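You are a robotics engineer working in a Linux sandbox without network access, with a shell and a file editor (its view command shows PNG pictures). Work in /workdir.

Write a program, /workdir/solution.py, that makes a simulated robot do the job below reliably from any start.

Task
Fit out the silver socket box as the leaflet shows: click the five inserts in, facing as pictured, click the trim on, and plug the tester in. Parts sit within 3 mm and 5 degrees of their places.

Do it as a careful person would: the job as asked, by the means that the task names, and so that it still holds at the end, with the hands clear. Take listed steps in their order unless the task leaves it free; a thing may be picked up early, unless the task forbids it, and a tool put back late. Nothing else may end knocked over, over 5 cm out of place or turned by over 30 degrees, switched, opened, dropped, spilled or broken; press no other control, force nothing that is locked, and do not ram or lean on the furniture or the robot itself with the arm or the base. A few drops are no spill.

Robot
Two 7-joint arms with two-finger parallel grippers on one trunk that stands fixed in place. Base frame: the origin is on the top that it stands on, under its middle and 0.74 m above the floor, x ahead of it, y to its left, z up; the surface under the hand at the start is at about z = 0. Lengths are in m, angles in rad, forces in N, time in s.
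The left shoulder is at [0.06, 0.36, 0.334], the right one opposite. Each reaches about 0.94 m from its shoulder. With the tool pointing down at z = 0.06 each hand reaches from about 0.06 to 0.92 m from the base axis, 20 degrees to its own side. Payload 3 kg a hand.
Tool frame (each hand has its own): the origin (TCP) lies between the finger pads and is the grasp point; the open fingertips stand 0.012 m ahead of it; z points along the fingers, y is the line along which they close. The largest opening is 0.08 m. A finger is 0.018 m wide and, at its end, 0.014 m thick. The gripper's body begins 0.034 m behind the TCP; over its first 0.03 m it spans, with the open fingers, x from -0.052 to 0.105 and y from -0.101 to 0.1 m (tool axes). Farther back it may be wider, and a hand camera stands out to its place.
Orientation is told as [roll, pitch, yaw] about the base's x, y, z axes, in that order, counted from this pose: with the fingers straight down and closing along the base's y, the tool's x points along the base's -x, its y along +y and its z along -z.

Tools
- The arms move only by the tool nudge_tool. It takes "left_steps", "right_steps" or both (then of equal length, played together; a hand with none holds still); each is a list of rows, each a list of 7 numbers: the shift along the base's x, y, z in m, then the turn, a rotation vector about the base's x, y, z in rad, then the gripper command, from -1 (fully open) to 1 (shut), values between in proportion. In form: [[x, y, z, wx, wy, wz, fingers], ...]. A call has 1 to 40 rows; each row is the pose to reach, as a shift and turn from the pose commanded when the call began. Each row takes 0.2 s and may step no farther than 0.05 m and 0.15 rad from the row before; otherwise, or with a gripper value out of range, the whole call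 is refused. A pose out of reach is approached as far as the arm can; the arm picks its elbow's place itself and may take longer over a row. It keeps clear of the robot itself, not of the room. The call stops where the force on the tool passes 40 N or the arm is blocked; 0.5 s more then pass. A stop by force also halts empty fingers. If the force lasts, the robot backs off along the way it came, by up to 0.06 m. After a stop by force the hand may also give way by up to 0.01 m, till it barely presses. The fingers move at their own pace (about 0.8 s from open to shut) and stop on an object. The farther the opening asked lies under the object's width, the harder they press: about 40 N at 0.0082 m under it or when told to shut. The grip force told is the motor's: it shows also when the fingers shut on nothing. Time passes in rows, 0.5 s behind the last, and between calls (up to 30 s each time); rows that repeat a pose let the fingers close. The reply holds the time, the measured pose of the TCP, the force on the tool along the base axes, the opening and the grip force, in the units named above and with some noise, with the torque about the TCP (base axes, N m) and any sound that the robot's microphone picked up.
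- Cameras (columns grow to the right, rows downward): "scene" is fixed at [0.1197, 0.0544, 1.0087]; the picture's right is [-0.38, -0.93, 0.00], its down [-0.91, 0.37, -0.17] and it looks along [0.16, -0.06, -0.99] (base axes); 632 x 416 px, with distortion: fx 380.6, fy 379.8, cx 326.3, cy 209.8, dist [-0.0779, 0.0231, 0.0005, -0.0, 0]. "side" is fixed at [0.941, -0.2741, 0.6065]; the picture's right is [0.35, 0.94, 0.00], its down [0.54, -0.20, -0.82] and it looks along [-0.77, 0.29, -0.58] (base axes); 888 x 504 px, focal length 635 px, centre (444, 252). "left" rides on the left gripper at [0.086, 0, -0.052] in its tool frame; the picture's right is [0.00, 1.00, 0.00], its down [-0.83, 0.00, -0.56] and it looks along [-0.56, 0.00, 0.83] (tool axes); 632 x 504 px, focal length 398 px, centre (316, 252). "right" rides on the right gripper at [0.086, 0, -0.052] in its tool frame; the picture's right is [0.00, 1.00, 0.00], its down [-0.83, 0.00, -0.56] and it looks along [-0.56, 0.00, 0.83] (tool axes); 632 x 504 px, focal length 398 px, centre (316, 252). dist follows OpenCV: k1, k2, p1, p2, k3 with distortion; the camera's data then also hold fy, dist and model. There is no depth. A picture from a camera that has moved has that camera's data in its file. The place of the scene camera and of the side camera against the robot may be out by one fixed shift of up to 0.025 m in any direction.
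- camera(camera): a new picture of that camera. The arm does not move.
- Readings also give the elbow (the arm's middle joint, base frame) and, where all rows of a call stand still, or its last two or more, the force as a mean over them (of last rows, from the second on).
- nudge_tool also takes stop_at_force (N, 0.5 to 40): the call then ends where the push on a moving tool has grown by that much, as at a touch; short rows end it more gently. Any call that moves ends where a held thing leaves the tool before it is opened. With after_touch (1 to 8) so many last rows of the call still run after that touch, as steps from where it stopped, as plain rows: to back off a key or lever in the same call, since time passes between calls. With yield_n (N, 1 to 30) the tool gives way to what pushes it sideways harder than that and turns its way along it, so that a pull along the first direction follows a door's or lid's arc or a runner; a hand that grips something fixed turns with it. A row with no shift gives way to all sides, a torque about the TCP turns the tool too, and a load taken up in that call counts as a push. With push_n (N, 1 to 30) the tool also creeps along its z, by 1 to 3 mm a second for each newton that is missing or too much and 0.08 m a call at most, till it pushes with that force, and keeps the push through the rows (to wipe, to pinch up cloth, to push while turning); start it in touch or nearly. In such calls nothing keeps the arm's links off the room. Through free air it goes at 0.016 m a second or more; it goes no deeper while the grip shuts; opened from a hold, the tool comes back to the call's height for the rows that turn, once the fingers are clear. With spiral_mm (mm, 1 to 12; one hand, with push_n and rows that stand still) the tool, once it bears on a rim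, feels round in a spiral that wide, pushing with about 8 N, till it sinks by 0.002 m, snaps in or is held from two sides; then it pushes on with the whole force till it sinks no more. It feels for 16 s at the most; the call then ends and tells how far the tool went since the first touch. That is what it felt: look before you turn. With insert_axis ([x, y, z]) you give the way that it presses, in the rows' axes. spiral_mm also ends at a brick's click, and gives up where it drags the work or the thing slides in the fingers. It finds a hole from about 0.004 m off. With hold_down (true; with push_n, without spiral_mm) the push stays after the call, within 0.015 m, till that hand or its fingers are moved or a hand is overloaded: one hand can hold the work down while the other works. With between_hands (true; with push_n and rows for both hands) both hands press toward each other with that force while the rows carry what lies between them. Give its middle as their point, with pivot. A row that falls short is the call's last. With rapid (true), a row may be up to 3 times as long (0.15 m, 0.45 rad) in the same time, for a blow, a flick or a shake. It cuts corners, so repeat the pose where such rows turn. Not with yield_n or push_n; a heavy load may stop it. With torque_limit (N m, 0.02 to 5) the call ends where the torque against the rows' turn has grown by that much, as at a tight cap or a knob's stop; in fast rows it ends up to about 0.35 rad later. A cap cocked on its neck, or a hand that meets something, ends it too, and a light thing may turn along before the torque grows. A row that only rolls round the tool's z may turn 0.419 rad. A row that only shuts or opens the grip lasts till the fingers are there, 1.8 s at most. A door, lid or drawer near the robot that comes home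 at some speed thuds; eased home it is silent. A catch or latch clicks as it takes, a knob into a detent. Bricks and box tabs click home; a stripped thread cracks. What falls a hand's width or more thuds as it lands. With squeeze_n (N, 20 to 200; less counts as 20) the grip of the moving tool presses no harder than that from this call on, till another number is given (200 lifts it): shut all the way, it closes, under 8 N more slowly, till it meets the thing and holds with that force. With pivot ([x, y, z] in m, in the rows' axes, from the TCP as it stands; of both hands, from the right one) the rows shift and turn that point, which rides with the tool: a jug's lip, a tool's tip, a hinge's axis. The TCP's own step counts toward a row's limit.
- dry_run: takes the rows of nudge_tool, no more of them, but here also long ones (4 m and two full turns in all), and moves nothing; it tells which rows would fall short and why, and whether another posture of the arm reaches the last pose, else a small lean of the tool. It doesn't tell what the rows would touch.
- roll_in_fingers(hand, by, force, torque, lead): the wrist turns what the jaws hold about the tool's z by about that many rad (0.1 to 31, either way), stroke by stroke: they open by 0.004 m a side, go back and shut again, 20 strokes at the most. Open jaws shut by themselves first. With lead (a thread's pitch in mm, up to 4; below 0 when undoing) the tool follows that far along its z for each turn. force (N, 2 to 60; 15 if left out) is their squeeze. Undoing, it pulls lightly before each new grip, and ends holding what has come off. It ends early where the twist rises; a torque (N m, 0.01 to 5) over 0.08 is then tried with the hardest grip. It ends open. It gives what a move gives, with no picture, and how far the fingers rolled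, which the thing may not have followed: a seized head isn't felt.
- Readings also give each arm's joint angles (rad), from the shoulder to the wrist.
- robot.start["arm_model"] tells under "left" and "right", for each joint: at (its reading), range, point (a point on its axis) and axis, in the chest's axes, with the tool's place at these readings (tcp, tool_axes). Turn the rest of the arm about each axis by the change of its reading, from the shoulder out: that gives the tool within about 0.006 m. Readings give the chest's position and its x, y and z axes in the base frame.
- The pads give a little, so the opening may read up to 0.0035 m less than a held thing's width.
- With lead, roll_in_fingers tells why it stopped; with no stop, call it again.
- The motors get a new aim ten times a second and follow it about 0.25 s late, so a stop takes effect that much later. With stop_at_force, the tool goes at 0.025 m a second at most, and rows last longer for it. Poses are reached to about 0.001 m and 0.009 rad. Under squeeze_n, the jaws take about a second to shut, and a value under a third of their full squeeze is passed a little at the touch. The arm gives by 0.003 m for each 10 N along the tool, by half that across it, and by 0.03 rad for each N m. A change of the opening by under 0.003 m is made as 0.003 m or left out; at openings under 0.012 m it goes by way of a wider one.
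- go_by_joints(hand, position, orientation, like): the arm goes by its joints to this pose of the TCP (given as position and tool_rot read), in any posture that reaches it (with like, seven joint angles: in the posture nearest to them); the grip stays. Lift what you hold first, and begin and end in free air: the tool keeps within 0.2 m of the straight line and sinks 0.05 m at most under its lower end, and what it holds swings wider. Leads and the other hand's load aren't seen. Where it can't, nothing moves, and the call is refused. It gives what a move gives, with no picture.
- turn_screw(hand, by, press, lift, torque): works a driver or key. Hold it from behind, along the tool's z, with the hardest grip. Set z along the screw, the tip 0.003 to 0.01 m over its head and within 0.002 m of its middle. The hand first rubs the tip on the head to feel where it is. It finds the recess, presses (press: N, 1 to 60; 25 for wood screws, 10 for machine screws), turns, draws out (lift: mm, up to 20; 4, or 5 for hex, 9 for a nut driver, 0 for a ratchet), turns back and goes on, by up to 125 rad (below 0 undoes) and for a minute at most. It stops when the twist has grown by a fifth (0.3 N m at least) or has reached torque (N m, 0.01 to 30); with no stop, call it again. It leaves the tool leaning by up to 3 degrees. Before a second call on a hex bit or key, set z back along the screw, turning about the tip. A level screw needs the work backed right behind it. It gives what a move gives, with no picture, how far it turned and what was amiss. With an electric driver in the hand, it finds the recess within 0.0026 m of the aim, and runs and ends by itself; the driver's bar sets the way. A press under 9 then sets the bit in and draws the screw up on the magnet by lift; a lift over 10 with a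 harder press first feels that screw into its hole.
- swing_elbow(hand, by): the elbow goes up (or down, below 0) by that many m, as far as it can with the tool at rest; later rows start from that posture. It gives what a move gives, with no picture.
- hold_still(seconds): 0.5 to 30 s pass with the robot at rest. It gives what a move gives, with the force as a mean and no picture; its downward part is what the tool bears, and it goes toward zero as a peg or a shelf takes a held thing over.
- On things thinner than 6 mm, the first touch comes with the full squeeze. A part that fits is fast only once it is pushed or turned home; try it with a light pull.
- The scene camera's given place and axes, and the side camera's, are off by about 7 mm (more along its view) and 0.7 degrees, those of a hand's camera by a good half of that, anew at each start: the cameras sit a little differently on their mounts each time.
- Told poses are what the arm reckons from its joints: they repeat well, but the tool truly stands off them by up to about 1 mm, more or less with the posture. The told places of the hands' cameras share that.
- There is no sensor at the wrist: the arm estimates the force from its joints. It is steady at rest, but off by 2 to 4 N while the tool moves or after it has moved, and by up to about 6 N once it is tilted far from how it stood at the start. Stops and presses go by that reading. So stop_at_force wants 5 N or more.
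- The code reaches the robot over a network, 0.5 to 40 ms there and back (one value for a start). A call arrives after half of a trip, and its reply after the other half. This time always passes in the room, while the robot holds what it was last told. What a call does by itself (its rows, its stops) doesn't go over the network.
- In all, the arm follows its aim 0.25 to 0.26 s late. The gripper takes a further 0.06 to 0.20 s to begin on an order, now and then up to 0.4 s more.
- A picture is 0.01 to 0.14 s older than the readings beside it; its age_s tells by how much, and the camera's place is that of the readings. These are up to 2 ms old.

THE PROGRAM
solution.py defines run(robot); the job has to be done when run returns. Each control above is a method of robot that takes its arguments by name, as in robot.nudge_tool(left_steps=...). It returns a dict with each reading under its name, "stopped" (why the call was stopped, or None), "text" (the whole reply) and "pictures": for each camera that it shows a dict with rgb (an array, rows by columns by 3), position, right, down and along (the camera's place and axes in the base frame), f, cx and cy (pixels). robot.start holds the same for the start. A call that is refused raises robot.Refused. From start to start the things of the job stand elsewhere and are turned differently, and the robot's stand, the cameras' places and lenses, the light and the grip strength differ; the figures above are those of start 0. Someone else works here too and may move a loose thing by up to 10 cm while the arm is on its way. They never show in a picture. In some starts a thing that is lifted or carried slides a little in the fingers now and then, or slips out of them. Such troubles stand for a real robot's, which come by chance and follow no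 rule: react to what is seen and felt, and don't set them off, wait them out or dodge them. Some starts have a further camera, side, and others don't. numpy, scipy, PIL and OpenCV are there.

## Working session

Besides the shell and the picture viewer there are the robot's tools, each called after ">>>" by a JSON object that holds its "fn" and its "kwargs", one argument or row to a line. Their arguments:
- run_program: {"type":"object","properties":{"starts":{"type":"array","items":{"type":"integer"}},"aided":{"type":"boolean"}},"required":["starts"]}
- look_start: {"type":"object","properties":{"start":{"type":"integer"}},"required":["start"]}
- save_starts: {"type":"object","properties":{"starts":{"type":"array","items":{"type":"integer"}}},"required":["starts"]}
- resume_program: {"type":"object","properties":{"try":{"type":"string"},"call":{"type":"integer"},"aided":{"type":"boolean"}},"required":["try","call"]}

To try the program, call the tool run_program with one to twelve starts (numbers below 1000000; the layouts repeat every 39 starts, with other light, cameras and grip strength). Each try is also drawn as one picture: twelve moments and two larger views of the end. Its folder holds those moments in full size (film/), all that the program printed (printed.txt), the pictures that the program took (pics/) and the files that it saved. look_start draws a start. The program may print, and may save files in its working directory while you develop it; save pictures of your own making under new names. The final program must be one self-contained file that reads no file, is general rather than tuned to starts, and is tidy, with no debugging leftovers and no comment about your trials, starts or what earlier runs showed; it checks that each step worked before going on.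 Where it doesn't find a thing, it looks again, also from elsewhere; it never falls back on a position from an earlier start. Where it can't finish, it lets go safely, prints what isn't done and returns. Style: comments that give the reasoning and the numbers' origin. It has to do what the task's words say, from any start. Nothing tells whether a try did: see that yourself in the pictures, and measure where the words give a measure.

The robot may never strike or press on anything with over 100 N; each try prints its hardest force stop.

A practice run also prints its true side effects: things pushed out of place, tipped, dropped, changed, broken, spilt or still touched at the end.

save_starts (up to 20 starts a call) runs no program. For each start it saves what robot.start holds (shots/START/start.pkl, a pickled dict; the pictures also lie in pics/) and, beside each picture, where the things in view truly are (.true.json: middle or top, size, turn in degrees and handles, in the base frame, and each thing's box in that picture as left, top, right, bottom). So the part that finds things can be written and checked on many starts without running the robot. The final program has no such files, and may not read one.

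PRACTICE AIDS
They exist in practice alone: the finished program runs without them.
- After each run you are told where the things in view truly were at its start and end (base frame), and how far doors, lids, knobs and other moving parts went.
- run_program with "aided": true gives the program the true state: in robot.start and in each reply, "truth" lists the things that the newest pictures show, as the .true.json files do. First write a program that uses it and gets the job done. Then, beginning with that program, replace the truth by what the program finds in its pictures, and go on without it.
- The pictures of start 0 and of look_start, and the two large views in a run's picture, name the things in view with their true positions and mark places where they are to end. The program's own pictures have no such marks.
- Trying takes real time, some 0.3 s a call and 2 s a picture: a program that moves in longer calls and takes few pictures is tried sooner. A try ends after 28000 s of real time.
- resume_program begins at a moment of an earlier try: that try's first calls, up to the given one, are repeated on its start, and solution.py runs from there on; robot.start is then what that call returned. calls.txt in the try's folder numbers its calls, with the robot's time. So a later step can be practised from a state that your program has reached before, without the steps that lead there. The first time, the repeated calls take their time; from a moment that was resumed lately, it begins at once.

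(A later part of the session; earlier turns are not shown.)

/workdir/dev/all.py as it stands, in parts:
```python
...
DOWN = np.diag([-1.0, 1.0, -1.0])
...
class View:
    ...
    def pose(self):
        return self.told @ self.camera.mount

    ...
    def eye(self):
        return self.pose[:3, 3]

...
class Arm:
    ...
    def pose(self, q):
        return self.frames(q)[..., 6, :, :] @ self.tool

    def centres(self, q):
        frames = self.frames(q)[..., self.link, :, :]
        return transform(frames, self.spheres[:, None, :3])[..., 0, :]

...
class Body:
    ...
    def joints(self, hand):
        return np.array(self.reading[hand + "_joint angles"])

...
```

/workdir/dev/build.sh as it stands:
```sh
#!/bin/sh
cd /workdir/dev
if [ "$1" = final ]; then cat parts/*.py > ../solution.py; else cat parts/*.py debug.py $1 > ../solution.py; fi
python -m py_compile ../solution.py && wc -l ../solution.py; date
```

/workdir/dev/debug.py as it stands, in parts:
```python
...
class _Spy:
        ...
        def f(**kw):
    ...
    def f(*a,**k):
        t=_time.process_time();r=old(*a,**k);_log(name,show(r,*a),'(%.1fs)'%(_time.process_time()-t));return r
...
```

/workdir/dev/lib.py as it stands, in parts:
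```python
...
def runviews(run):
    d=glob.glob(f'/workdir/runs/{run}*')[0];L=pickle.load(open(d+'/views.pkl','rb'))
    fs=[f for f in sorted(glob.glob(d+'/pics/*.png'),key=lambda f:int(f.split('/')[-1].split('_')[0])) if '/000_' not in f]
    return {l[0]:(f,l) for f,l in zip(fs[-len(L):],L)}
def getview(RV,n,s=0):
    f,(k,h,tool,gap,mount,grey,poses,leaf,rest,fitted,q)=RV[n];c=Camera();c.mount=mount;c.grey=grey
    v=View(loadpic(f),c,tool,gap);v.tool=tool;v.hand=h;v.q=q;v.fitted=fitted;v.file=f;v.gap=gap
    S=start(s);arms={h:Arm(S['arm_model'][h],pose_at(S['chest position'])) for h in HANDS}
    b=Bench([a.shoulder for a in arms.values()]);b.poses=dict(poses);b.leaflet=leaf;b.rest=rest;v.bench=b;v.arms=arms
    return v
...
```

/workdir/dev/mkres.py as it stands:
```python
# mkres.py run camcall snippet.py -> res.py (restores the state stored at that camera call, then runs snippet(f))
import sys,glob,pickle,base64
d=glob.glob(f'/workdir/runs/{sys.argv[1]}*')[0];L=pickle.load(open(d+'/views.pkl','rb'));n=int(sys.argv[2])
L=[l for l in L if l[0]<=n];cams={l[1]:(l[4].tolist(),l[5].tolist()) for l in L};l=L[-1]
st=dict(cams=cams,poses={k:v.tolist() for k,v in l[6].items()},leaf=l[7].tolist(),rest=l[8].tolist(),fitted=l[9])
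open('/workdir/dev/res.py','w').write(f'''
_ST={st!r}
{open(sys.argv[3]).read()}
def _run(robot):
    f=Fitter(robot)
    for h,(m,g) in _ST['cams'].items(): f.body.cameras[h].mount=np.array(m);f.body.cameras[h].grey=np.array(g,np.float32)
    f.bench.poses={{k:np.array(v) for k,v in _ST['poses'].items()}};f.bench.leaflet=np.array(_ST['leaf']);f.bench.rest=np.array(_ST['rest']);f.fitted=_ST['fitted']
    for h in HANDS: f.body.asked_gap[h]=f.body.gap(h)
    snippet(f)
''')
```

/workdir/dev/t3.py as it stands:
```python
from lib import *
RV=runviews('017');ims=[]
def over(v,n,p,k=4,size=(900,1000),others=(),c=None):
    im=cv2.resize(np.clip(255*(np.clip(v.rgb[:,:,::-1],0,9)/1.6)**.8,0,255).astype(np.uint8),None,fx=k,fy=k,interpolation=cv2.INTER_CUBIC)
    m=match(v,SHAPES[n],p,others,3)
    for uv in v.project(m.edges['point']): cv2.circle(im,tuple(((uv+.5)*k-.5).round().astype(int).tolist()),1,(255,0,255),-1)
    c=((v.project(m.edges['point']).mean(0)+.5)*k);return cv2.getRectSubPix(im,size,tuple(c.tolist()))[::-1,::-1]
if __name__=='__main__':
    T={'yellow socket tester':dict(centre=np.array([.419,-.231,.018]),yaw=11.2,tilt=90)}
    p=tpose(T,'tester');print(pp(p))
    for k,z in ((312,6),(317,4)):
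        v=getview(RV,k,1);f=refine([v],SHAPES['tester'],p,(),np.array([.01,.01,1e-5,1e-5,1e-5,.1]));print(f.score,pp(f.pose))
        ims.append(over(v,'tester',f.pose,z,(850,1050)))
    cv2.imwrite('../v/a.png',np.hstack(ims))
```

```bash
cd /workdir/dev && cat > t5.py <<'E'
from t3 import *
np.set_printoptions(precision=3,suppress=True,linewidth=220)
RV=runviews(f'019_start4');k=max(k for k in RV if k<125);v=getview(RV,k,4);a=v.arms['left']
q0=np.array([-1.1,.73,1.6,2.82,-1.21,.79,-3.12]);print(a.link)
for j in range(1,5):
    for d in (-.1,.1):
        q=q0+d*np.eye(7)[j];c=a.centres(q);r=a.spheres[:,3];D=np.linalg.norm(c[:,None]-c,axis=-1)-r-r[:,None]
        print(j,d,'NO ' if (j,d) in((2,-.1),(3,.1),(4,-.1)) else '   ',D[a.link==4][:,a.link<=1].min(1))
E
python t5.py; grep -v '       true\| camera ' ../runs/019_start3/log.txt | sed -n '/#139 /,/#200 /p' | sed 's/  */ /g' | cut -c1-160 | grep -v 'nudge r\|no clear'
```

```text
[0 0 0 0 0 0 0 1 1 1 1 2 2 2 4 4 4 4 4 4 4 4 4 5 5 5 5]
1 -0.1     [0.056 0.075 0.094 0.178 0.17  0.171 0.103 0.138 0.174]
1 0.1     [0.056 0.075 0.094 0.178 0.17  0.171 0.103 0.138 0.174]
2 -0.1 NO  [0.056 0.075 0.094 0.179 0.171 0.172 0.104 0.139 0.175]
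2 0.1     [0.056 0.075 0.094 0.178 0.17  0.171 0.104 0.138 0.174]
3 -0.1     [0.059 0.084 0.109 0.203 0.198 0.201 0.135 0.17  0.206]
3 0.1 NO  [0.052 0.065 0.078 0.153 0.141 0.14  0.072 0.107 0.143]
4 -0.1 NO  [0.056 0.075 0.094 0.18  0.172 0.173 0.103 0.139 0.176]
4 0.1     [0.056 0.075 0.094 0.176 0.168 0.169 0.103 0.137 0.172]
 #150 t289 go_by r [ 456. -179.9 348.4] [ 0.1 34.2 29.9] F [-0.3 1.1 0. ] gap 53.5 dq 0.01
find black insert True 0.54 [349.2 -82.7 26.9 167.9 -34.9 -82.4] (8.2s)
 #153 t300 go_by r [ 419.5 -158.1 348.5] [-0.2 34.2 90.1] F [ 3. -0.5 0.2] gap 80.1 dq 0.01
find black insert True 0.56 [349.4 -81. 26.9 167.2 -33. -82.6] (8.2s)
next_move black insert NONE (0.3s)
TROUBLE no way to take it
 #155 t311 go_by r [337.4 -87.9 232.1] [ 0. 19.1 30. ] F [ 1.3 -0.8 0. ] gap 80.1 dq 0.00
find black insert True 0.56 [376. -90. 57.4 149.9 -5.7 93.8] (8.2s)
next_move black insert right take [ 375.1 -90.7 64.3 -173.5 29.8 7. ] goal [ 430. -240. 22.5 90. 0. 90. ] slack 0 open 0.057 (0.9s)
 #157 t322 go_by r [ 342.9 -105.5 174.5] [ 30.5 3.1 107.5] F [-0.9 -1.6 0.6] gap 80.1 dq 0.04
 #158 t325 go_by r [379. -95.9 240. ] [ -6.7 -29.9 -172.8] F [-0.9 -0.2 -0.5] gap 80.1 dq 0.06
 #159 t326 go_by r [412.6 -94.6 129. ] [ -6.4 -30. -173.1] F [-2. 0.5 0.7] gap 80.1 dq 0.02
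refit trim 0.75 [388.9 26.1 15.9 -0.1 -0.1 91.6] d[ 0.4 1.4 0.1 0.2 -0.2 0.2] (0.0s)
refit black insert 0.27 [367.6 -87. 53.5 176.1 20. 168.3] d[ -8.4 3. -3.9 -38.6 3.4 68.6] (0.1s)
find black insert False 0.17 [ 111.1 -173.4 19. -0. 0. 98.7] (1.0s)
TROUBLE things do not lie as they did
 #161 t330 go_by r [ 398.7 -109.6 221.2] [ 23.9 -2.9 107.1] F [ 0.7 -0.2 -1.8] gap 80.1 dq 0.06
 #162 t332 go_by r [364.3 -96.7 232.5] [ 0. 19.4 29.7] F [ 0. -0.7 0.7] gap 80.1 dq 0.06
find black insert True 0.41 [ 245.3 46.7 29.2 -138.1 -11.7 177.4] (8.3s)
 #164 t342 go_by r [376.3 -48.2 228.8] [ 0. 34.3 90.1] F [ 0.2 -0.8 -0.4] gap 80.1 dq 0.00
find black insert True 0.63 [ 386.6 59.9 43. -149.6 15.3 9.5] (8.0s)
next_move black insert left take [ 388.6 59.2 49.7 -162.5 28.8 108.2] goal [370. 280. 22.5 -90. 0. 0. ] slack 0 open 0.057 (0.8s)
 #166 t353 go_by r [ 420.7 -213.1 377.3] [-21.5 16.7 36.3] F [ 0.1 -0.6 -1.1] gap 80.1 dq 0.03
 #167 t355 go_by r [ 370.6 -359.8 438.7] [-0.1 -0.2 -0.2] F [-0.4 -0.9 -0.3] gap 80.1 dq 0.00
 #168 t358 go_by l [399.4 99. 112.5] [-17.4 -28.8 -72.1] F [ 0.5 -0.5 -0.6] gap 79.8 dq 0.01
refit tester 0.87 [483.7 -39.8 19. 90.1 -0. -37.4] d[ 2.3 -0.8 1.2 0. -0. 0.2] (0.1s)
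refit black insert 0.24 [ 386. 58.5 42.9 -149.5 17.3 4.5] d[-0.6 -1.4 -0.1 -0.1 2. -5. ] (0.1s)
find black insert False 0.31 [389.8 -21.5 19.1 -0. 0. 91.1] (0.9s)
TROUBLE things do not lie as they did
 #170 t362 go_by l [374.7 66.7 232.8] [ 0.2 19.1 -29.9] F [ 0.6 0.7 -0.4] gap 79.8 dq 0.03
find black insert True 0.54 [381.4 -57.3 45.3 108.4 -26.2 21.4] (8.2s)
 #172 t372 go_by l [386.8 73.5 232.7] [ 0. 19.4 -90.1] F [-0.5 -0.9 -1.4] gap 79.8 dq 0.05
find black insert True 0.58 [ 389.9 -37.7 70.4 -143.2 -6.1 176.9] (8.3s)
next_move black insert right take [390.6 -36.3 77. 172.9 29.8 -96.6] goal [ 430. -240. 22.5 -90. 0. 180. ] slack 0 open 0.057 (1.1s)
 #174 t384 go_by l [422.1 223.8 360.3] [ 13.7 10.9 -40.4] F [ 1.2 -1.4 -2.4] gap 79.8 dq 0.03
 #175 t385 go_by l [370.8 360. 439.3] [ 0.2 -0.2 0. ] F [-0.1 -1.9 -1.2] gap 79.8 dq 0.00
 #176 t389 go_by r [395.1 -73.9 141.4] [ 6.9 -29.7 83.3] F [ 0.9 -1.2 0.1] gap 80.1 dq 0.03
refit tester 0.89 [484.3 -38.7 17.7 90.1 -0. -38. ] d[ 0.6 1.2 -1.4 0. -0. -0.6] (0.1s)
refit black insert 0.05 [ 388.6 -40.4 71.7 -143.5 -9. 177.5] d[-1.3 -2.7 1.3 0.5 2.9 0.5] (0.1s)
find black insert False 0.36 [214.9 23.9 19. -0. 0. 32.3] (0.9s)
TROUBLE things do not lie as they did
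 #178 t393 go_by r [378.4 -44. 232.1] [ 0. 19.4 29.9] F [-0.4 -0.7 -0.8] gap 80.1 dq 0.14
find black insert True 0.51 [351.9 18. 39.7 171. 44.1 84.9] (8.2s)
 #180 t404 go_by r [389.4 -51.2 232.3] [ 0. 19.2 90.2] F [-0.2 -0.8 0.2] gap 80.1 dq 0.00
find black insert True 0.49 [391.9 -90.5 32.6 95.5 -59.8 -3.1] (8.2s)
 #182 t414 go_by r [236.1 20.5 349. ] [-0.3 34. 29.7] F [ 0.6 -0.6 -1.5] gap 80.1 dq 0.01
find black insert True 0.75 [ 42.8 -187.4 18.9 0. 0.1 -103.3] (0.8s)
next_move black insert left take [ 43. -186.6 36.8 180. 15. 76.7] goal [299.7 -25.4 31.1 -0. -0.1 -90.4] slack 0.018000000000000002 open 0.061 (0.7s)
 #184 t418 go_by r [ 370.9 -359.9 439.7] [ 0.2 -0.2 -0.1] F [-1.6 -0.5 -0.2] gap 80.1 dq 0.00
 #185 t420 go_by l [425.3 61.3 287.4] [ 15.2 -4.3 -48.6] F [1.2 1.4 0.9] gap 79.8 dq 0.01
 REFUSED go_by_joints it found no way there; nothing moved
TROUBLE the left arm was held up
next_move black insert right take [ 43.2 -185.9 36.5 -180. -30. -103.3] goal [299.7 -25.4 31.1 0. 0.1 89.6] slack 0.018000000000000002 open 0.061 (2.6s)
 #186 t424 go_by l [370.7 360.2 439.1] [ 0. -0.2 0.1] F [-0.3 -1.8 -0.4] gap 79.8 dq 0.00
 #187 t427 go_by r [ 349.6 -283.8 373.6] [ 3.8 4.4 17.7] F [-0.2 -1.3 0.6] gap 80.1 dq 0.05
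 #188 t429 go_by r [ 262.3 -159.2 239.4] [ 4.3 16.2 43.8] F [-0.4 -1.8 1.2] gap 80.1 dq 0.08
 #189 t432 go_by r [ 51.5 -149.7 101.9] [-0.2 29.7 76.6] F [ 1.3 0.4 -0.2] gap 80.1 dq 0.08
refit black insert 0.78 [ 43.1 -187.4 19.1 0. -0. -103.3] d[ 0.3 0. 0.2 -0.1 0.1 -0. ] (0.1s)
find_held black insert 0.73 d[ 1. 0.5 0. 0. 0. -0. ] (0.5s)
TROUBLE the arm did not get there
```

View /workdir/runs/019_start3/film.png

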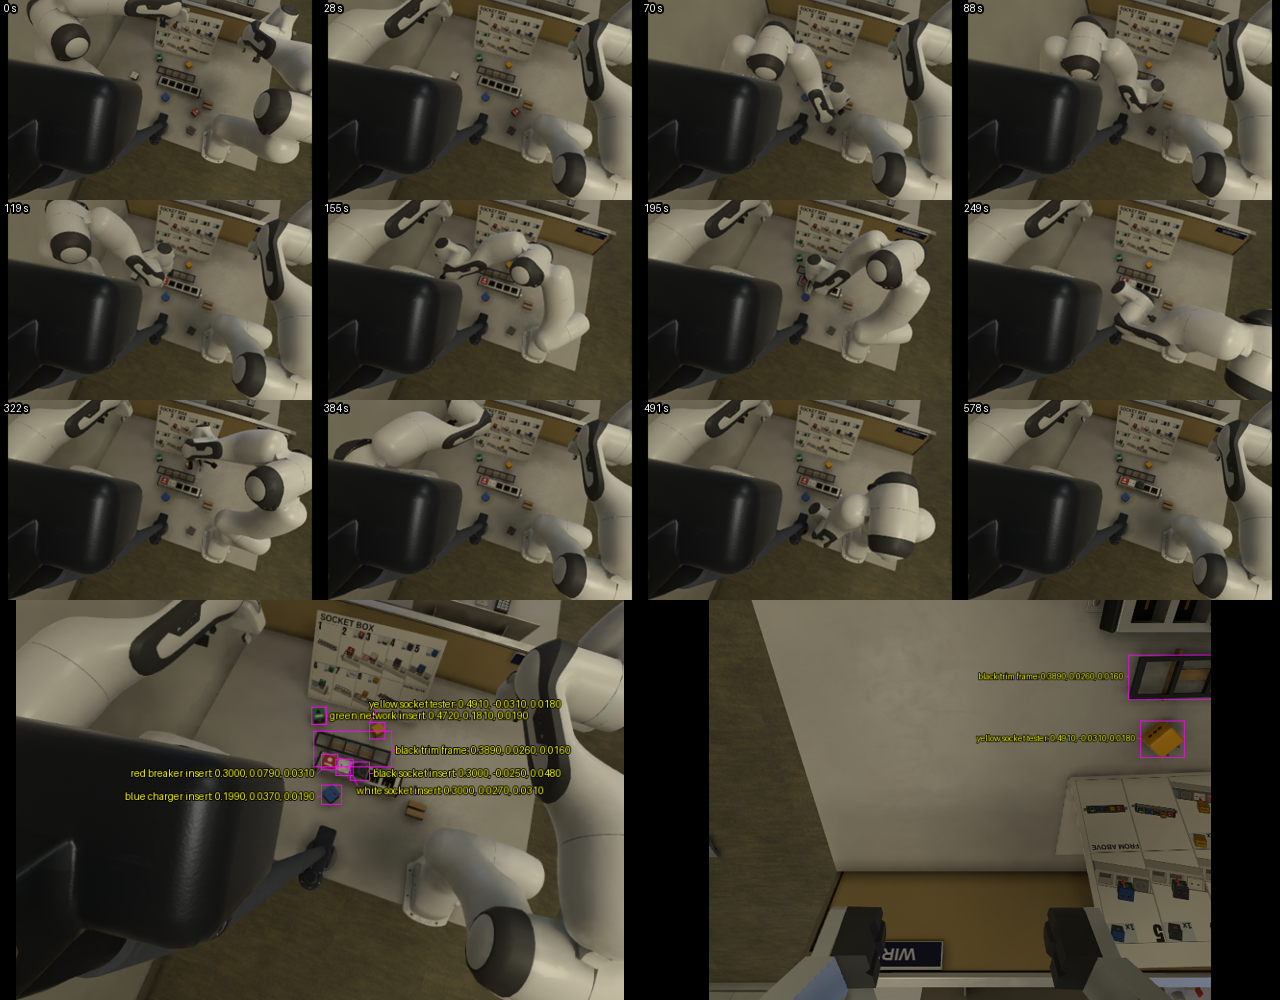

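```bash
cd /workdir && cat > dev/ctx.sh <<'E'
#!/bin/sh
# ctx.sh run pattern before after [count]
grep -v ' camera \|true socket box\|true trim rest\|true keypad' /workdir/runs/$1*/log.txt | grep -B$3 -A$4 -m${5:-1} "$2" | sed 's/stopped in row \([0-9]*\) ([a-z]* hand): the force on the tool changed.*tool got/TOUCH r\1/; s/; the commanded pose is now the measured one//; s/  */ /g; s/(0.[0-9]s)//' | cut -c1-170
E
chmod +x dev/ctx.sh; dev/ctx.sh 019_start14 '===== trim' 0 34; echo; dev/ctx.sh 019_start14 'no way to carry' 14 5; echo;  dev/ctx.sh 019_start14 'do not lie' 7 12
```

```text
===== trim
next_move trim right take [ 376.1 -48.4 22.4 180. 0. -179.8] goal [430. 200. 4. 0. 0. 90.] slack 0 open 0.074 (1.0s)
 #218 t401 go_by r [376. -48.1 97.6] [0. 0.1 0.3] F [-0.7 -2. 2.5] gap 79.9 dq 0.02
refit trim 0.82 [376.5 -47.6 15.7 0.2 0.2 90. ] d[ 0.4 0.8 3.3 -0.2 0.1 -0.2] 
 #220 t402 nudge r [375.9 -48.3 97.4] [0. 0.1 0.3] F [-0.8 -1.8 2.2] gap 73.9 
 #221 t404 nudge r [376.2 -47.9 60.5] [ 0. 0.1 -0.2] F [1.5 0.4 1.2] gap 73.9 
 #222 t407 nudge r [377. -47.3 25.8] [-0.3 0.2 0.2] F [0.4 1. 0.8] gap 73.9 
 #223 t409 nudge r [376.9 -47.3 25.8] [-0.3 0.2 0.2] F [0.8 1.2 1.1] gap 56.9 
find_held trim 0.50 d[-0.4 0.5 -0.1 -0. 2.1 0. ] 
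 #225 t411 nudge r [376.7 -47.3 83.4] [-0.3 0.3 0.2] F [ 0.4 -0.6 0.7] gap 56.9 
 true black trim frame (0.376, -0.048, 0.074, -90.0, 0)
find_held trim 0.76 d[ 1.1 0.3 0.2 0. -1.4 -0. ] 
 #227 t418 nudge r [430.4 199.1 82. ] [ 0.1 -0.9 0.1] F [ 0.1 -0.7 0.3] gap 56.9 
 true black trim frame (0.429, 0.199, 0.072, -90.0, 1)
find_held trim 0.76 d[-0. -0.2 -0.3 0. 0. 0. ] 
 #229 t421 nudge r [431.3 199.6 44.3] [ 0.1 -0.9 0.1] F [ 1.4 -0.9 2.1] gap 56.9 
 true black trim frame (0.43, 0.2, 0.035, -90.0, 1)
 #230 t424 nudge r [430.7 199.7 14.5] [-0.3 -0.7 -0.2] F [ 0.6 -1. 0.2] gap 56.9 
 true black trim frame (0.43, 0.199, 0.005, -90.0, 1)
 #231 t426 nudge r [430.4 199.3 14.3] [-0.2 -0.4 -0.2] F [0.3 0.3 0.5] gap 65.9 
 true black trim frame (0.43, 0.2, 0.004, -90.0, 0)
 #232 t427 nudge r [429.9 199.1 73.8] [-0.2 -0.4 -0.2] F [0.4 1.2 1.5] gap 65.9 
next_move trim right take [ 430.2 200.3 14.6 -180. 0. -90.2] goal [300. -24.9 45.7 0. 0.2 90.4] slack 0.003 open 0.074 
 #233 t431 go_by r [430.7 200.9 89.9] [ 0.2 -0.1 89.6] F [ 1.1 -0.3 0.6] gap 65.9 dq 0.03
 #234 t432 nudge r [430.2 199.9 89.3] [ 0.2 -0.1 89.6] F [ 1.6 -0.5 0.9] gap 79.9 
refit trim 0.89 [429.9 200.4 2.8 -0. -0.2 89.6] d[-0.2 0.2 -1.8 0.4 -0. -0.2] 
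TROUBLE the fingers have less room than it seemed
next_move trim NONE 
TROUBLE no way to take it
 #236 t435 go_by r [466. 179.7 228.7] [ -0.2 33.9 -30.2] F [2.2 0.3 0.5] gap 79.9 dq 0.03
refit trim 0.97 [429.1 199.5 3.2 0. 0.1 89.9] d[ 0.2 -1.3 -12.7 -0.1 0. -0.6] 
refit trim 0.97 [429.1 199.5 3.2 0. 0.1 89.9] d[ 0. -0. -0.4 -0. -0. 0. ] 
refit trim 0.40 [426.3 188.3 31.8 -4.7 0.1 89.9] d[ 0.2 0.4 -2.1 -0.1 -4.6 0. ] 
refit trim 0.28 [432.5 163.2 46.4 0. 0. 89.8] d[-0.1 -2.9 -7.4 -0. -0. -0.2] 
find trim True 0.97 [429.1 199.5 3.2 0. 0.1 89.9] (6.3s)

next_move red insert left take [ 176.9 -64.1 37. -179.9 0. 57.1] goal [299.3 79.1 30.3 -0. -0.2 -89.6] slack 0.018000000000000002 open 0.061 
 #28 t59 go_by l [244.5 -56.4 166.1] [ 0.4 -1.9 -91.1] F [-0.1 0.7 0.2] gap 80.0 dq 0.08
 #29 t61 go_by l [177. -63.6 112. ] [ -0.1 0. -123.1] F [ 0.8 -0.6 -0.6] gap 80.0 dq 0.00
refit red insert 0.96 [ 174.8 -63.5 17.7 -0.1 0.1 -122.7] d[-2. 0.5 -1.3 0.1 -0. 0.2] 
refit black insert 0.79 [ 152.5 -201.6 16.9 0.1 -0.1 31.9] d[ 0.3 0.7 -2. 0.1 0. 0.4] 
 #31 t62 nudge l [177.2 -63.7 112.1] [ -0.1 0. -123. ] F [ 0.9 -0.6 -0.3] gap 61.0 
 #32 t65 nudge l [174.6 -63.8 70.5] [ -0.1 0. -122.6] F [-0.3 -0.3 0.5] gap 61.0 
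 #33 t68 nudge l [175. -63.8 35.6] [ -0.1 0.1 -122.6] F [-1.9 -0.4 0. ] gap 61.0 
 #34 t69 nudge l [175.1 -63.8 35.5] [ -0.1 0.1 -122.6] F [-1.8 -0.7 0.5] gap 44.2 
find_held red insert 0.90 d[-0.2 0.5 -0.7 0. 0. -0. ] 
 #36 t71 nudge l [174.4 -63.2 105. ] [ -0.1 0.1 -122.6] F [ 0. 0.7 -2.1] gap 44.2 
 true red breaker insert (0.174, -0.063, 0.088, -123.0, 0)
 true red breaker insert (0.175, -0.063, 0.088, -123.0, 0)
find_held red insert 0.84 d[ 0.3 -0.2 0.4 0. 0. -0. ] 
TROUBLE no way to carry it
 #38 t72 nudge l [175.4 -64.7 104.5] [ -0.1 0.1 -122.5] F [-0.6 0.5 -1.4] gap 44.2 
 true red breaker insert (0.175, -0.065, 0.088, -123.0, 0)
 #39 t78 nudge l [175.3 -63.8 35.4] [ -0.1 0.1 -122.6] F [-1.3 -1.5 0.8] gap 44.2 
 true red breaker insert (0.175, -0.064, 0.019, -123.0, 0)
 #40 t79 nudge l [175.3 -63.8 35.4] [ -0.1 0.1 -123. ] F [-1.6 -1.4 0.2] gap 53.0 

 #149 t271 go_by l [370.2 360.5 438.6] [ 0.1 -0.4 0.2] F [ 1.5 -0.2 -0.7] gap 79.8 dq 0.01
 #150 t273 go_by r [452.5 -60.3 304.7] [-8. -5.3 46.7] F [ 0.7 -0.1 -0.5] gap 80.0 dq 0.01
 #151 t275 go_by r [159.2 216.6 108.8] [ 0. -14.8 93.9] F [ 2.1 -0.3 1.4] gap 80.0 dq 0.01
 true blue charger insert (0.208, 0.265, 0.019, 92.0, 0)
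 true blue charger insert (0.209, 0.265, 0.019, 92.0, 0)
refit blue insert 0.03 [160.4 234.8 20.1 -4.3 -1.7 88.3] d[ 2. -1.6 1.1 1.8 -4.2 -5.9] 
find blue insert False 0.88 [208.6 266. 19. 0.1 -0. 92. ] 
TROUBLE things do not lie as they did
next_move blue insert right take [ 208.6 265.2 36.9 -179.9 -15. 92. ] goal [300.4 -76.9 30.8 -0. -0.2 -89.6] slack 0.018000000000000002 open 0.061 
 #153 t278 go_by r [202.2 121.7 225.6] [ 0. -15.3 93.7] F [1.2 1.3 1.1] gap 80.0 dq 0.10
 true blue charger insert (0.226, 0.275, 0.019, 93.0, 0)
 #154 t279 go_by r [ 429.8 -232.3 369.7] [-8. 3.9 50.6] F [ 1.4 -0.2 1.2] gap 80.0 dq 0.02
 #155 t284 go_by r [236.5 142.2 226.5] [ 0.2 14.9 -87.9] F [ 0.2 -0.8 1.2] gap 80.0 dq 0.07
 #156 t286 go_by r [209.2 245.6 109.5] [ -0.1 15. -88.1] F [1.6 0.5 1.4] gap 80.0 dq 0.01
refit blue insert 0.14 [208.4 266.1 22.2 4.7 6.5 92.6] d[-0.2 0.1 3.2 -6.6 4.4 0.3] 
find blue insert False 0.92 [227. 276. 18.3 0.1 -0.1 92.9] 
refit green insert 0.92 [ 285.4 188.6 17.8 -0. 0. -102.6] d[ 1.1 0.9 -0.1 -0.1 0.1 -90.3] 
TROUBLE things do not lie as they did
next_move blue insert right take [ 227.1 275.2 36.2 -179.9 -15. 92.9] goal [300.4 -76.9 30.8 -0. -0.2 -89.6] slack 0.018000000000000002 open 0.061 
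 #158 t288 go_by r [228. 255.7 109.1] [ -0.1 15. -87.2] F [ 0.2 -0.4 1.6] gap 80.0 dq 0.03
```

```bash
cd /workdir && dev/ctx.sh 019_start11 'did not close' 10 6; echo; dev/ctx.sh 019_start3 'did not close' 10 6; echo; dev/ctx.sh 019_start11 'no way to carry' 9 3; echo; dev/ctx.sh 019_start7 '===== tester' 0 70 | tail -32; grep -h 'find_held' runs/019*/log.txt | grep -v 'd\[[- ]*0\. *[- ]*0\. *[- ]*0\. ' | sed 's/  */ /g' | awk '{print}' | cut -c11-80 | paste - - | head -40
```

```text
refit red insert 0.96 [300.1 78. 30.3 -0. 0. -90.4] d[-0.2 -0.4 -1.2 0. -0. -0.1] 
===== white insert
next_move white insert left take [523.2 282.3 37. 180. 0. 72.8] goal [299.9 26.8 30.9 0. 0. 89.6] slack 0.018000000000000002 open 0.061 
 #62 t122 go_by l [523.5 282.5 112.1] [ 0. -0.1 -107.1] F [-0.9 -1.6 0.9] gap 80.0 dq 0.03
refit white insert 0.95 [523.3 284. 19. 0. -0.1 72.5] d[ 0.1 1.7 0. 0.1 0. -0.2] 
 #64 t124 nudge l [523.5 282.5 111.9] [ -0.1 -0.1 -107.1] F [-0.7 -1.1 1. ] gap 60.9 
 #65 t126 nudge l [522.9 283.7 72.2] [ 0.1 0.1 -107.4] F [-1.1 1.2 1.2] gap 60.9 
 true white socket insert (0.483, 0.238, 0.019, -108.0, 0)
 #66 t128 nudge l [523.7 284.6 37.2] [ 0.1 0.1 -107.4] F [0.9 0.2 0.2] gap 60.9 
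 #67 t130 nudge l [523.7 284.7 37.3] [ 0.1 0.1 -107.8] F [0.7 0.4 0.2] gap 0.0 
TROUBLE the fingers did not close on it
 #68 t132 nudge l [523.7 284.7 37.2] [ 0.1 0.1 -107.8] F [0.7 0.3 0.1] gap 53.3 
 #69 t134 nudge l [522.9 284.4 96.9] [ 0.1 0.1 -107.8] F [-0.3 1.1 -1.5] gap 53.3 
 #70 t136 go_by l [511.2 291.3 232.2] [ 0.1 19.1 -30.1] F [-0.2 0.6 0.1] gap 53.3 dq 0.09
 #71 t138 nudge l [511.9 291.6 232.1] [ 0.1 19.1 -30.1] F [-0.4 0.7 0.5] gap 80.0 
find white insert True 0.87 [ 482.3 237.3 18.9 -0.2 0.1 -108.7] 
next_move white insert left take [ 482.4 237.3 36.9 -179.8 0. 71.3] goal [299.9 26.8 30.9 -0. -0. -90.4] slack 0.018000000000000002 open 0.061 

 #29 t60 go_by l [ 175.5 -163.9 109.1] [ 0.2 -15. -121.9] F [ 0.4 -2.6 0.2] gap 80.1 dq 0.01
refit stand 0.40 [ 244. -255.2 5.4 -0.4 4.7 89.8] d[ 2.3 -7.3 -7.1 -4.7 -0.4 0.2] 
find stand False 0.83 [ 244.4 -246.6 12.2 -0.1 -0.2 89.6] 
refit red insert 0.96 [ 167.1 -181.5 19.2 -0. 0.1 -122. ] d[ 2.3 -0.1 0.2 0.1 -0. -0.3] 
refit black insert 0.81 [ 43. -186.8 19.5 0.1 0.1 -103.6] d[ 2.7 0.7 0.6 0.1 -0.1 -0.6] 
 #31 t62 nudge l [ 175.7 -163.8 109.2] [ 0.2 -15. -121.8] F [ 0.4 -2.7 0.2] gap 61.0 
 #32 t64 nudge l [ 172.4 -173.8 70.7] [ -0.2 -14.7 -122.2] F [1.2 1.6 0.1] gap 61.0 
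 true red breaker insert (0.215, -0.119, 0.019, -122.0, 0)
 #33 t67 nudge l [ 167.3 -180.3 37.2] [ -0.2 -15.1 -121.9] F [-0.9 -2. 1. ] gap 61.0 
 #34 t68 nudge l [ 167.3 -180.4 37.3] [ -0.2 -15.1 -121.9] F [-0.9 -2. 0.9] gap 0.0 
TROUBLE the fingers did not close on it
 #35 t70 nudge l [ 167.3 -180.4 37.2] [ -0.2 -15.1 -121.9] F [-1. -2. 0.9] gap 53.5 
 #36 t72 nudge l [ 176. -167.1 94.9] [ -0.2 -15.2 -121.9] F [-1.5 -0.2 -0.8] gap 53.5 
 #37 t75 go_by l [ 209.2 -180. 228.7] [ 0. 34.3 0. ] F [ 2.3 -2. -1.9] gap 53.5 dq 0.04
 #38 t77 nudge l [ 209.2 -180.1 228.8] [-0.1 34.3 0. ] F [ 1.8 -2. -2. ] gap 80.1 
find red insert True 0.94 [ 215.5 -120.2 18.9 -0. -0.1 -122.9] 
next_move red insert left take [ 215.5 -120.2 36.9 -180. 0. 57.1] goal [300.4 78.6 30.9 -0. -0.1 -90.4] slack 0.018000000000000002 open 0.061 

 #177 t315 nudge r [220.5 257.7 108.3] [ 0.2 -15.1 -172.3] F [ 0.2 -0.1 -0.4] gap 60.7 
 #178 t317 nudge r [207.7 254. 69.9] [ 0. -14.7 -172.8] F [0.7 0. 0.1] gap 60.7 
 #179 t320 nudge r [199.5 253. 35.4] [ 0.2 -15.2 -172.4] F [ 0.2 -0.8 0.1] gap 60.7 
 #180 t321 nudge r [199.5 253.1 35.4] [ 0.2 -15.1 -172.3] F [ 0.1 -0.7 0.1] gap 44.1 
 true green network insert (0.199, 0.253, 0.019, -172.0, 0)
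find_held green insert 0.86 d[ 0.4 0.2 -1.5 0. 0. -0. ] 
 #182 t323 nudge r [206.7 253.1 103.5] [ 0.2 -15.2 -172.4] F [ 0.1 0.1 -1.4] gap 44.1 
 true green network insert (0.206, 0.253, 0.087, -172.0, 0)
find_held green insert 0.88 d[-0.4 -0.3 -0.5 0. -0. -0. ] 
TROUBLE no way to carry it
 #184 t324 nudge r [206.4 254.7 104.4] [ 0.2 -15.2 -172.3] F [ 0.3 0.2 -1.9] gap 44.1 
 true green network insert (0.206, 0.255, 0.088, -172.0, 0)
 #185 t330 nudge r [199. 253.1 35.4] [ 0. -14.8 -172.3] F [ 0.6 -0.3 1.4] gap 44.1 

 #250 t428 nudge r [299.5 106.3 121.4] [ -0.2 -33.6 156.3] F [ 0.1 2. -0.3] gap 40.0 
 true yellow socket tester (0.299, 0.106, 0.108, -114.0, 12)
 #251 t430 nudge r [302.2 125.9 109.4] [ 0.3 -44.9 179.5] F [ 0.9 1.6 -1.3] gap 40.0 
 true yellow socket tester (0.299, 0.126, 0.096, -90.0, 0)
find_held tester 0.78 d[ 0.4 0.1 -0.6 -0. 0. 0. ] 
aimed [-0.1 1.7 0.2 -0. -0. 0.1] 
 #253 t432 nudge r [301.6 126.5 94.2] [ -0.4 -45.2 -179.6] F [-0.4 2.2 -0.5] gap 40.0 
 true yellow socket tester (0.299, 0.127, 0.081, -90.0, 0)
find_held tester 0.79 d[-0.9 -0.1 0.1 -0. -0. 0. ] 
aimed [-0.8 1.7 0.3 -0. -0. 0. ] 
 #255 t437 nudge r [302.9 126.9 77.1] [ -0.4 -45.2 -179.6] F [ 1.8 3.3 -1.2] gap 40.0 TOUCH r18 
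 true yellow socket tester (0.3, 0.127, 0.064, -90.0, 0)
 #256 t438 nudge r [301.9 125.9 77.2] [ -0.4 -45.2 -179.6] F [ 1.1 2. -0.7] gap 48.0 
 #257 t440 nudge r [345.3 126.4 119.6] [ -0.4 -45.1 -179.6] F [-1. 1.7 -0.1] gap 48.0 
 #258 t442 go_by r [299.8 58. 250.5] [ 0.2 0.3 -92.4] F [-0.2 0.9 0.4] gap 48.0 dq 0.04
 #259 t444 go_by r [300. 126.3 143.7] [ 0.3 0.1 -89.9] F [-0.1 -1. -0.2] gap 48.0 dq 0.02
 #260 t446 nudge r [300. 126.3 143.6] [ -0.2 -0.1 -89.9] F [ 0.2 -0.7 -0.2] gap 80.0 
refit tester 0.89 [299.6 127.3 74.2 0. 0.1 -90. ] d[-0.2 1.5 6.5 0. -0. -0. ] 
refit tester 0.89 [299.6 127.3 74.2 0. 0.1 -90. ] d[-0.8 -0.4 0.4 -0.2 -0.2 -0.2] 
 #262 t447 nudge r [299.9 126.3 143.6] [ -0.2 -0.1 -89.9] F [ 0.2 -0.4 -0.2] gap 44.0 
 #263 t449 nudge r [299.4 125.4 119.1] [ 0.2 0.1 -89.8] F [0.1 0.1 1.2] gap 44.0 
 #264 t452 nudge r [299.7 126. 84.9] [ 0.2 0.1 -90.3] F [-0.8 0. 1.1] gap 44.0 
 #265 t454 nudge r [299.8 125.5 83.9] [ 0. 0.1 -90.2] F [-1.2 1.1 0.7] gap 36.0 
 #266 t462 nudge r [300.2 126.3 78.6] [ 0. 0.2 -90.2] F [-0.3 -0.4 1.1] gap 36.0 TOUCH r37 HEARD snap 
 true yellow socket tester (0.3, 0.127, 0.059, -90.0, 0)
 #267 t464 nudge r [300.6 125.4 77.6] [ 0. 0.2 -90.2] F [0.3 0. 0.9] gap 44.0 
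 #268 t466 nudge r [300.2 125.5 137.4] [ 0. 0.2 -90.2] F [-0.3 -0.2 0.6] gap 44.0 
 #269 t467 go_by r [300.1 128.9 156.5] [ 0.3 4.2 -90.1] F [-0.8 0.9 -0.2] gap 44.0 dq 0.01
 #270 t468 nudge r [300.1 129. 156.5] [ 0.3 4.2 -90.1] F [-0.6 0.9 -0.3] gap 80.0 
refit tester 0.91 [299.4 127.6 69.1 -0. 0.1 -89.9] d[-0.3 1.8 1.4 -0. 0. 0.1] 
refit tester 0.91 [299.4 127.6 69.1 -0. 0.1 -89.9] d[-0.1 0.3 -5. -0. 0. 0.1] 
 #272 t474 go_by r [ 370.5 -360.5 439.2] [ 0.2 -0.2 0.1] F [0.8 0.6 0.1] gap 80.0 dq 0.01
red insert 0.91 d[-0.5 0.1 -0.8 -0. 0. 0. ] (0.5s)	red insert 0.94 d[-0.3 -0.1 -0.1 0. 0. 0. ] (0.0s)
red insert 0.86 d[ 0.1 -0.2 0.1 -0. 0. 0. ] (0.0s)	red insert 0.85 d[ 0.3 -0. 0.5 -0. 0. 0. ] (0.5s)
white insert 0.71 d[ 0.3 -0.1 -0.6 -0. -0. 0. ] (0.6s)	white insert 0.74 d[-0.1 -0. 0.6 -0. -0. 0. ] (0.5s)
white insert 0.68 d[ 0.2 -0.3 -0.4 -0. 0. 0. ] (0.5s)	white insert 0.72 d[-0.3 0.6 0.5 -0. -0. 0. ] (0.5s)
black insert 0.80 d[ 0.4 -0.3 -0.6 0. 0. -0. ] (0.5s)	red insert 0.93 d[ 0.3 -0. 0.1 -0. 0. 0. ] (0.1s)
red insert 0.87 d[ 0.2 0.3 -0.1 -0. 0. 0. ] (0.0s)	white insert 0.84 d[ 0. 0.4 0.1 -0. 0. 0. ] (0.0s)
white insert 0.78 d[ 0.1 -0.2 -0.4 -0. 0. 0. ] (0.5s)	white insert 0.82 d[-0.1 0.4 0.4 -0. 0. 0. ] (0.5s)
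black insert 0.74 d[ 0.5 -0.3 -1.2 0. 0. -0. ] (0.5s)	black insert 0.73 d[ 0.3 0.6 0.3 0. 0. -0. ] (0.5s)
blue insert 0.88 d[ 0.3 -0.1 -1. 0. -0. -0. ] (0.5s)	blue insert 0.91 d[ 0.1 0.1 0.1 0. -0. -0. ] (0.0s)
blue insert 0.81 d[ 0.5 0.2 -0.2 0. -0. -0. ] (0.5s)	green insert 0.86 d[ 0.4 0.2 -1.5 0. 0. -0. ] (0.5s)
green insert 0.88 d[-0.4 -0.3 -0.5 0. -0. -0. ] (0.5s)	green insert 0.83 d[ 1.5 -0.3 -0.4 0. -0. -0. ] (0.4s)
green insert 0.83 d[-0.6 0.3 0.2 0. -0. -0. ] (0.0s)	green insert 0.72 d[ 0.4 -0.3 -0.1 0. -0. -0. ] (0.5s)
red insert 0.90 d[-0.2 0.5 -0.7 0. 0. -0. ] (0.5s)	red insert 0.84 d[ 0.3 -0.2 0.4 0. 0. -0. ] (0.5s)
red insert 0.88 d[-0.2 0.3 -1.1 0. 0. -0. ] (0.5s)	red insert 0.87 d[ 0. -0.2 -0.1 0. 0. -0. ] (0.1s)
red insert 0.78 d[-0.1 0.3 0.3 0. 0. -0. ] (0.5s)	red insert 0.74 d[ 0.2 -0.4 -0.2 0. 0. 0. ] (0.6s)
white insert 0.81 d[ 0.1 0.2 -0.3 0. 0. -0. ] (0.1s)	white insert 0.70 d[-0.1 0.2 0.4 0. 0. -0. ] (0.6s)
white insert 0.73 d[-0. 0.1 -0.3 0. -0. -0. ] (0.5s)	black insert 0.82 d[ 0.3 0.1 -1.2 0. -0. -0. ] (0.5s)
black insert 0.84 d[-0.4 0.2 -0.2 0. -0. -0. ] (0.5s)	black insert 0.81 d[ 0.2 -0.2 0.1 0. -0. -0. ] (0.0s)
black insert 0.78 d[-0.2 -0. -0.3 0. -0. -0. ] (0.5s)	blue insert 0.88 d[-0.6 1. -0.3 0. 0. -0. ] (0.4s)
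blue insert 0.79 d[ 0.1 -0.2 -0.8 0. -0. -0. ] (0.5s)	blue insert 0.78 d[-0.1 -0.2 -0.4 0. -0. -0. ] (0.5s)
green insert 0.91 d[ 0.5 0.9 -0.2 0. 0. -0. ] (0.5s)	green insert 0.91 d[ 0.2 -0.2 0.3 0. 0. -0. ] (0.0s)
green insert 0.82 d[-0.4 0.2 -0.3 0. 0. -0. ] (0.5s)	green insert 0.83 d[ 0.6 -0.5 0.2 0. 0. -0. ] (0.5s)
trim 0.50 d[-0.4 0.5 -0.1 -0. 2.1 0. ] (0.6s)	trim 0.76 d[ 1.1 0.3 0.2 0. -1.4 -0. ] (0.6s)
trim 0.76 d[-0. -0.2 -0.3 0. 0. 0. ] (0.6s)	red insert 0.91 d[-0.2 -0.2 -0.6 -0. 0. 0. ] (0.5s)
red insert 0.91 d[-0. 0.4 0.2 -0. 0. 0. ] (0.0s)	red insert 0.83 d[ 0.1 -0.3 0.1 0. 0. 0. ] (0.5s)
white insert 0.61 d[ 0.6 0.5 -1. 0. -0. -0. ] (0.5s)	white insert 0.59 d[-0. -0.3 0.1 0. -0. -0. ] (0.5s)
white insert 0.59 d[-0. 0.1 -0.2 -0. -0. 0. ] (0.5s)	black insert 0.71 d[-0.1 0.6 -0.5 0. 0. 0. ] (0.5s)
black insert 0.73 d[ 1. 0.5 0. 0. 0. -0. ] (0.5s)	black insert 0.71 d[ 1.1 0.4 0.5 0. -0. 0. ] (0.5s)
black insert 0.73 d[ 0.6 0.5 -1.2 0. -0. -0. ] (0.5s)	black insert 0.73 d[-0.1 -0. 0.3 0. 0. 0. ] (0.5s)
black insert 0.73 d[ -5.8 0.2 -2. -0. -13.8 0. ] (0.5s)	black insert 0.75 d[-0.3 -0.1 0.3 0. -0. -0. ] (0.4s)
red insert 0.89 d[-0.9 -0.5 -1. -0. 0. -0. ] (0.4s)	red insert 0.85 d[-0. 0.3 0.3 0. 0. -0. ] (0.4s)
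red insert 0.84 d[-0.1 -0.6 -0.2 -0. 0. -0. ] (0.5s)	white insert 0.82 d[-0. -0.5 -1. -0. 0. 0. ] (0.5s)
white insert 0.84 d[ 0. -0.2 0.1 -0. 0. 0. ] (0.1s)	black insert 0.86 d[ 0.6 -0.1 -0.9 0. 0. -0. ] (0.5s)
black insert 0.85 d[-0.2 0.4 -0. -0. 0. -0. ] (0.1s)	black insert 0.77 d[-0. -0.6 0.1 -0. 0. -0. ] (0.5s)
red insert 0.95 d[-0.2 -0.4 -0.4 0. 0. -0. ] (0.5s)	red insert 0.90 d[-0.1 0. 0.6 0. 0. -0. ] (0.0s)
red insert 0.87 d[-0.1 -0.7 -0.4 -0. 0. -0. ] (0.4s)	red insert 0.88 d[-0.1 0.6 -0.3 -0. 0. -0. ] (0.4s)
white insert 0.67 d[ 0.5 -0.6 -1.1 0. -0. -0. ] (0.5s)	white insert 0.73 d[-0.3 -0.1 0. 0. -0. -0. ] (0.5s)
white insert 0.63 d[ 0.5 0.1 0.2 0. -0. -0. ] (0.5s)	white insert 0.62 d[-0.1 0.3 -0.3 0. -0. -0. ] (0.5s)
black insert 0.79 d[-0. -0.3 -0.7 -0. 0. 0. ] (0.5s)	black insert 0.78 d[ 0. -0.1 -0.5 0. 0. -0. ] (0.5s)
black insert 0.73 d[-0.5 0.3 0.5 -0. 0. -0. ] (0.5s)	blue insert 0.91 d[ 0.7 -0.3 -0.5 0. -0. -0. ] (0.0s)
```

```bash
cd /workdir/dev && ./ctx.sh 019_start3 'd\[ -5.8' 6 40 | grep -v 'true [^b]'; cat > sn1.py <<'E'
def snippet(f):
    b=f.body;h='left';a=f.arms[h];R=b.robot
    np.set_printoptions(precision=2)
    def go(q,t,like=None):
        r=b.go(h,a.pose(q),q if like is None else like);print(t,q,r,b.joints(h) if r else '');return r
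    q0=b.joints(h);print(q0)
    p=np.array([-1.14,.85,1.58,2.83,-1.31,.82,-3.11])
    for k in range(2): go(p,'again')
    rng=np.random.default_rng(0)
    for k in range(6):
        if go(p+rng.normal(0,.003,7),'tiny'): b.go(h,a.pose(q0),q0)
    for j in range(7):
        for d in (-.15,.15):
            q=p+d*np.eye(7)[j]
            if a.pose(q)[2,3]>.085 and go(q,f'j{j} {d} z {a.pose(q)[2,3]:.3f}'): b.go(h,a.pose(q0),q0)
    T=a.pose(p)
    try:
        r=R.go_by_joints(hand=h,position=T[:3,3].tolist(),orientation=Rotation.from_matrix(T[:3,:3]@DOWN).as_euler("xyz").tolist());print('nolike',r['left_joint angles'])
    except R.Refused as e: print('nolike',e)
E
python mkres.py 019_start4 128 sn1.py && ./build.sh res.py
```

```text
 #245 t553 nudge r [ 45.6 -168.1 103.9] [ 0.4 30.1 74.3] F [-0.5 -0.6 -0.5] gap 44.5 
 true black socket insert (0.045, -0.169, 0.087, -106.0, 0)
find_held black insert 0.73 d[-0.1 -0. 0.3 0. 0. 0. ] 
 #247 t560 nudge r [298.5 -27.4 103.1] [ -0.7 29.8 -90.4] F [-1.1 -1.3 -0.8] gap 44.5 
 true black socket insert (0.299, -0.027, 0.086, 90.0, 1)
 true black socket insert (0.299, -0.027, 0.087, 90.0, 1)
find_held black insert 0.73 d[ -5.8 0.2 -2. -0. -13.8 0. ] 
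aimed [ 0.3 1.1 -0.1 -0. 0. 0. ] 
 #249 t562 nudge r [300.3 -23.5 82.9] [ 0.3 43.8 -90.4] F [-2.3 -2.1 -0.7] gap 44.5 
 true black socket insert (0.301, -0.019, 0.067, 89.0, 14)
find_held black insert 0.75 d[-0.3 -0.1 0.3 0. -0. -0. ] 
aimed [0. 0. 0. 0. 0. 0.] 
 #251 t564 nudge r [298.6 -24.9 82.8] [ 0.4 43.8 -90.4] F [-0.7 -1.6 -1.1] gap 44.5 
 true black socket insert (0.299, -0.02, 0.067, 89.0, 14)
 #252 t564 nudge r [298.7 -24.8 82.7] [ -0.3 43.6 -90.7] F [-0.9 -0.9 -1. ] gap 44.5 
 #253 t565 nudge r [298.7 -24.8 82.6] [ -0.3 43.6 -90.8] F [-0.6 -1.1 -0.9] gap 44.5 
 #254 t566 nudge r [300. -25.4 82.5] [ 0.2 43.7 -90.1] F [-0.4 -1.1 -1.8] gap 44.5 
 true black socket insert (0.3, -0.021, 0.067, 90.0, 14)
 #255 t567 nudge r [299.9 -25.4 82.3] [ 0.1 43.7 -90.1] F [-0.6 -1.1 -1.7] gap 44.5 
 true black socket insert (0.3, -0.021, 0.066, 90.0, 14)
 #256 t567 nudge r [298.4 -24.6 82.2] [ 0.1 43.7 -90.1] F [ 0. -1.1 -1.3] gap 44.5 
 true black socket insert (0.299, -0.02, 0.066, 90.0, 14)
 #257 t568 nudge r [298.3 -24.6 82.1] [ 0.1 43.7 -90.6] F [-0.4 -1.1 -1.7] gap 44.5 
 true black socket insert (0.299, -0.02, 0.066, 89.0, 14)
 #258 t571 nudge r [299.5 -25.4 73.2] [ 0.1 43.8 -90.6] F [-1.1 -1.6 -1.9] gap 44.5 TOUCH r12 
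 true black socket insert (0.3, -0.021, 0.057, 89.0, 14)
 #259 t572 nudge r [299.3 -25.4 73.1] [ -0.1 43.8 -90.6] F [-0.6 -1.8 -1.8] gap 52.4 
 true black socket insert (0.3, -0.025, 0.048, 90.0, 41)
 #260 t574 nudge r [298.9 -66.8 116.9] [ 0. 43.8 -90.6] F [-0.2 0.1 -2.5] gap 52.4 
TROUBLE the black insert could not be fitted
 #261 t576 go_by r [385.6 -95.4 320.4] [ 44.2 29.7 -13.4] F [-1. -1. -1.7] gap 52.4 dq 0.02
 #262 t578 go_by r [ 370. -360.4 439.5] [ 0.3 -0.1 0.2] F [-0.3 0.3 -0.7] gap 52.4 dq 0.01
1858 ../solution.py
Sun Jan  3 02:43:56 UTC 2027
```

>>> {"fn": "resume_program", "kwargs": {
  "try": "019_start4",
  "call": 128
}}

```text
start 4: the program ran to its end; ended at 241 s after 24 calls; force stops 0; side effects: none; picture: runs/021_start4/film.png
truly, at the start (base frame, m): red breaker insert middle [0.135, 0.1, 0.019], turned -150.0 degrees; white socket insert middle [0.143, 0.195, 0.019], turned 170.0 degrees; black socket insert middle [0.256, -0.27, 0.019], turned -165.0 degrees; blue charger insert middle [0.419, 0.32, 0.019], turned 44.0 degrees; green network insert middle [0.217, 0.052, 0.019], turned -154.0 degrees; black trim frame middle [0.425, 0.025, 0.016], turned -81.0 degrees; yellow socket tester middle [0.156, -0.139, 0.018], turned -24.0 degrees; socket box leaflet middle [0.595, 0.21, 0.133], turned -90.0 degrees; trim rest middle [0.425, 0.025, 0.006], turned -81.0 degrees; tester stand middle [0.245, -0.095, 0.013], turned -90.0 degrees
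truly, at the end (base frame, m): red breaker insert middle [0.3, 0.229, 0.031], turned -90.0 degrees; white socket insert middle [0.3, 0.177, 0.031], turned 90.0 degrees; black socket insert middle [0.3, 0.125, 0.031], turned 90.0 degrees; blue charger insert middle [0.419, 0.32, 0.019], turned 44.0 degrees; green network insert middle [0.217, 0.052, 0.019], turned -154.0 degrees; black trim frame middle [0.425, 0.025, 0.016], turned -81.0 degrees; yellow socket tester middle [0.156, -0.139, 0.018], turned -24.0 degrees; trim rest middle [0.425, 0.025, 0.006], turned -81.0 degrees; tester stand middle [0.245, -0.095, 0.013], turned -90.0 degrees; socket box leaflet middle [0.595, 0.21, 0.133], turned -90.0 degrees
[-1.1   0.73  1.6   2.82 -1.21  0.79 -3.12]
again [-1.14  0.85  1.58  2.83 -1.31  0.82 -3.11] False 
again [-1.14  0.85  1.58  2.83 -1.31  0.82 -3.11] False 
tiny [-1.14  0.85  1.58  2.83 -1.31  0.82 -3.11] False 
tiny [-1.14  0.85  1.58  2.83 -1.31  0.81 -3.11] False 
tiny [-1.14  0.85  1.58  2.83 -1.31  0.82 -3.11] False 
tiny [-1.14  0.85  1.58  2.83 -1.31  0.82 -3.11] False 
tiny [-1.14  0.85  1.58  2.83 -1.31  0.82 -3.11] False 
tiny [-1.14  0.85  1.58  2.83 -1.31  0.82 -3.11] False 
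j0 -0.15 z 0.120 [-1.29  0.85  1.58  2.83 -1.31  0.82 -3.11] False 
j0 0.15 z 0.120 [-0.99  0.85  1.58  2.83 -1.31  0.82 -3.11] False 
j1 -0.15 z 0.106 [-1.14  0.7   1.58  2.83 -1.31  0.82 -3.11] False 
j1 0.15 z 0.140 [-1.14  1.    1.58  2.83 -1.31  0.82 -3.11] False 
j2 -0.15 z 0.085 [-1.14  0.85  1.43  2.83 -1.31  0.82 -3.11] False 
j2 0.15 z 0.157 [-1.14  0.85  1.73  2.83 -1.31  0.82 -3.11] False 
j3 -0.15 z 0.148 [-1.14  0.85  1.58  2.68 -1.31  0.82 -3.11] True [-1.14  0.84  1.58  2.68 -1.3   0.81 -3.12]
j3 0.15 z 0.100 [-1.14  0.85  1.58  2.98 -1.31  0.82 -3.11] False 
j4 -0.15 z 0.121 [-1.14  0.85  1.58  2.83 -1.46  0.82 -3.11] False 
j4 0.15 z 0.121 [-1.14  0.85  1.58  2.83 -1.16  0.82 -3.11] False 
j5 -0.15 z 0.138 [-1.14  0.85  1.58  2.83 -1.31  0.67 -3.11] False 
j5 0.15 z 0.107 [-1.14  0.85  1.58  2.83 -1.31  0.97 -3.11] False 
j6 -0.15 z 0.120 [-1.14  0.85  1.58  2.83 -1.31  0.82 -3.26] False 
j6 0.15 z 0.120 [-1.14  0.85  1.58  2.83 -1.31  0.82 -2.96] False 
nolike [-0.485, -0.789, 1.522, 2.829, 1.332, 0.848, 1.436]
```

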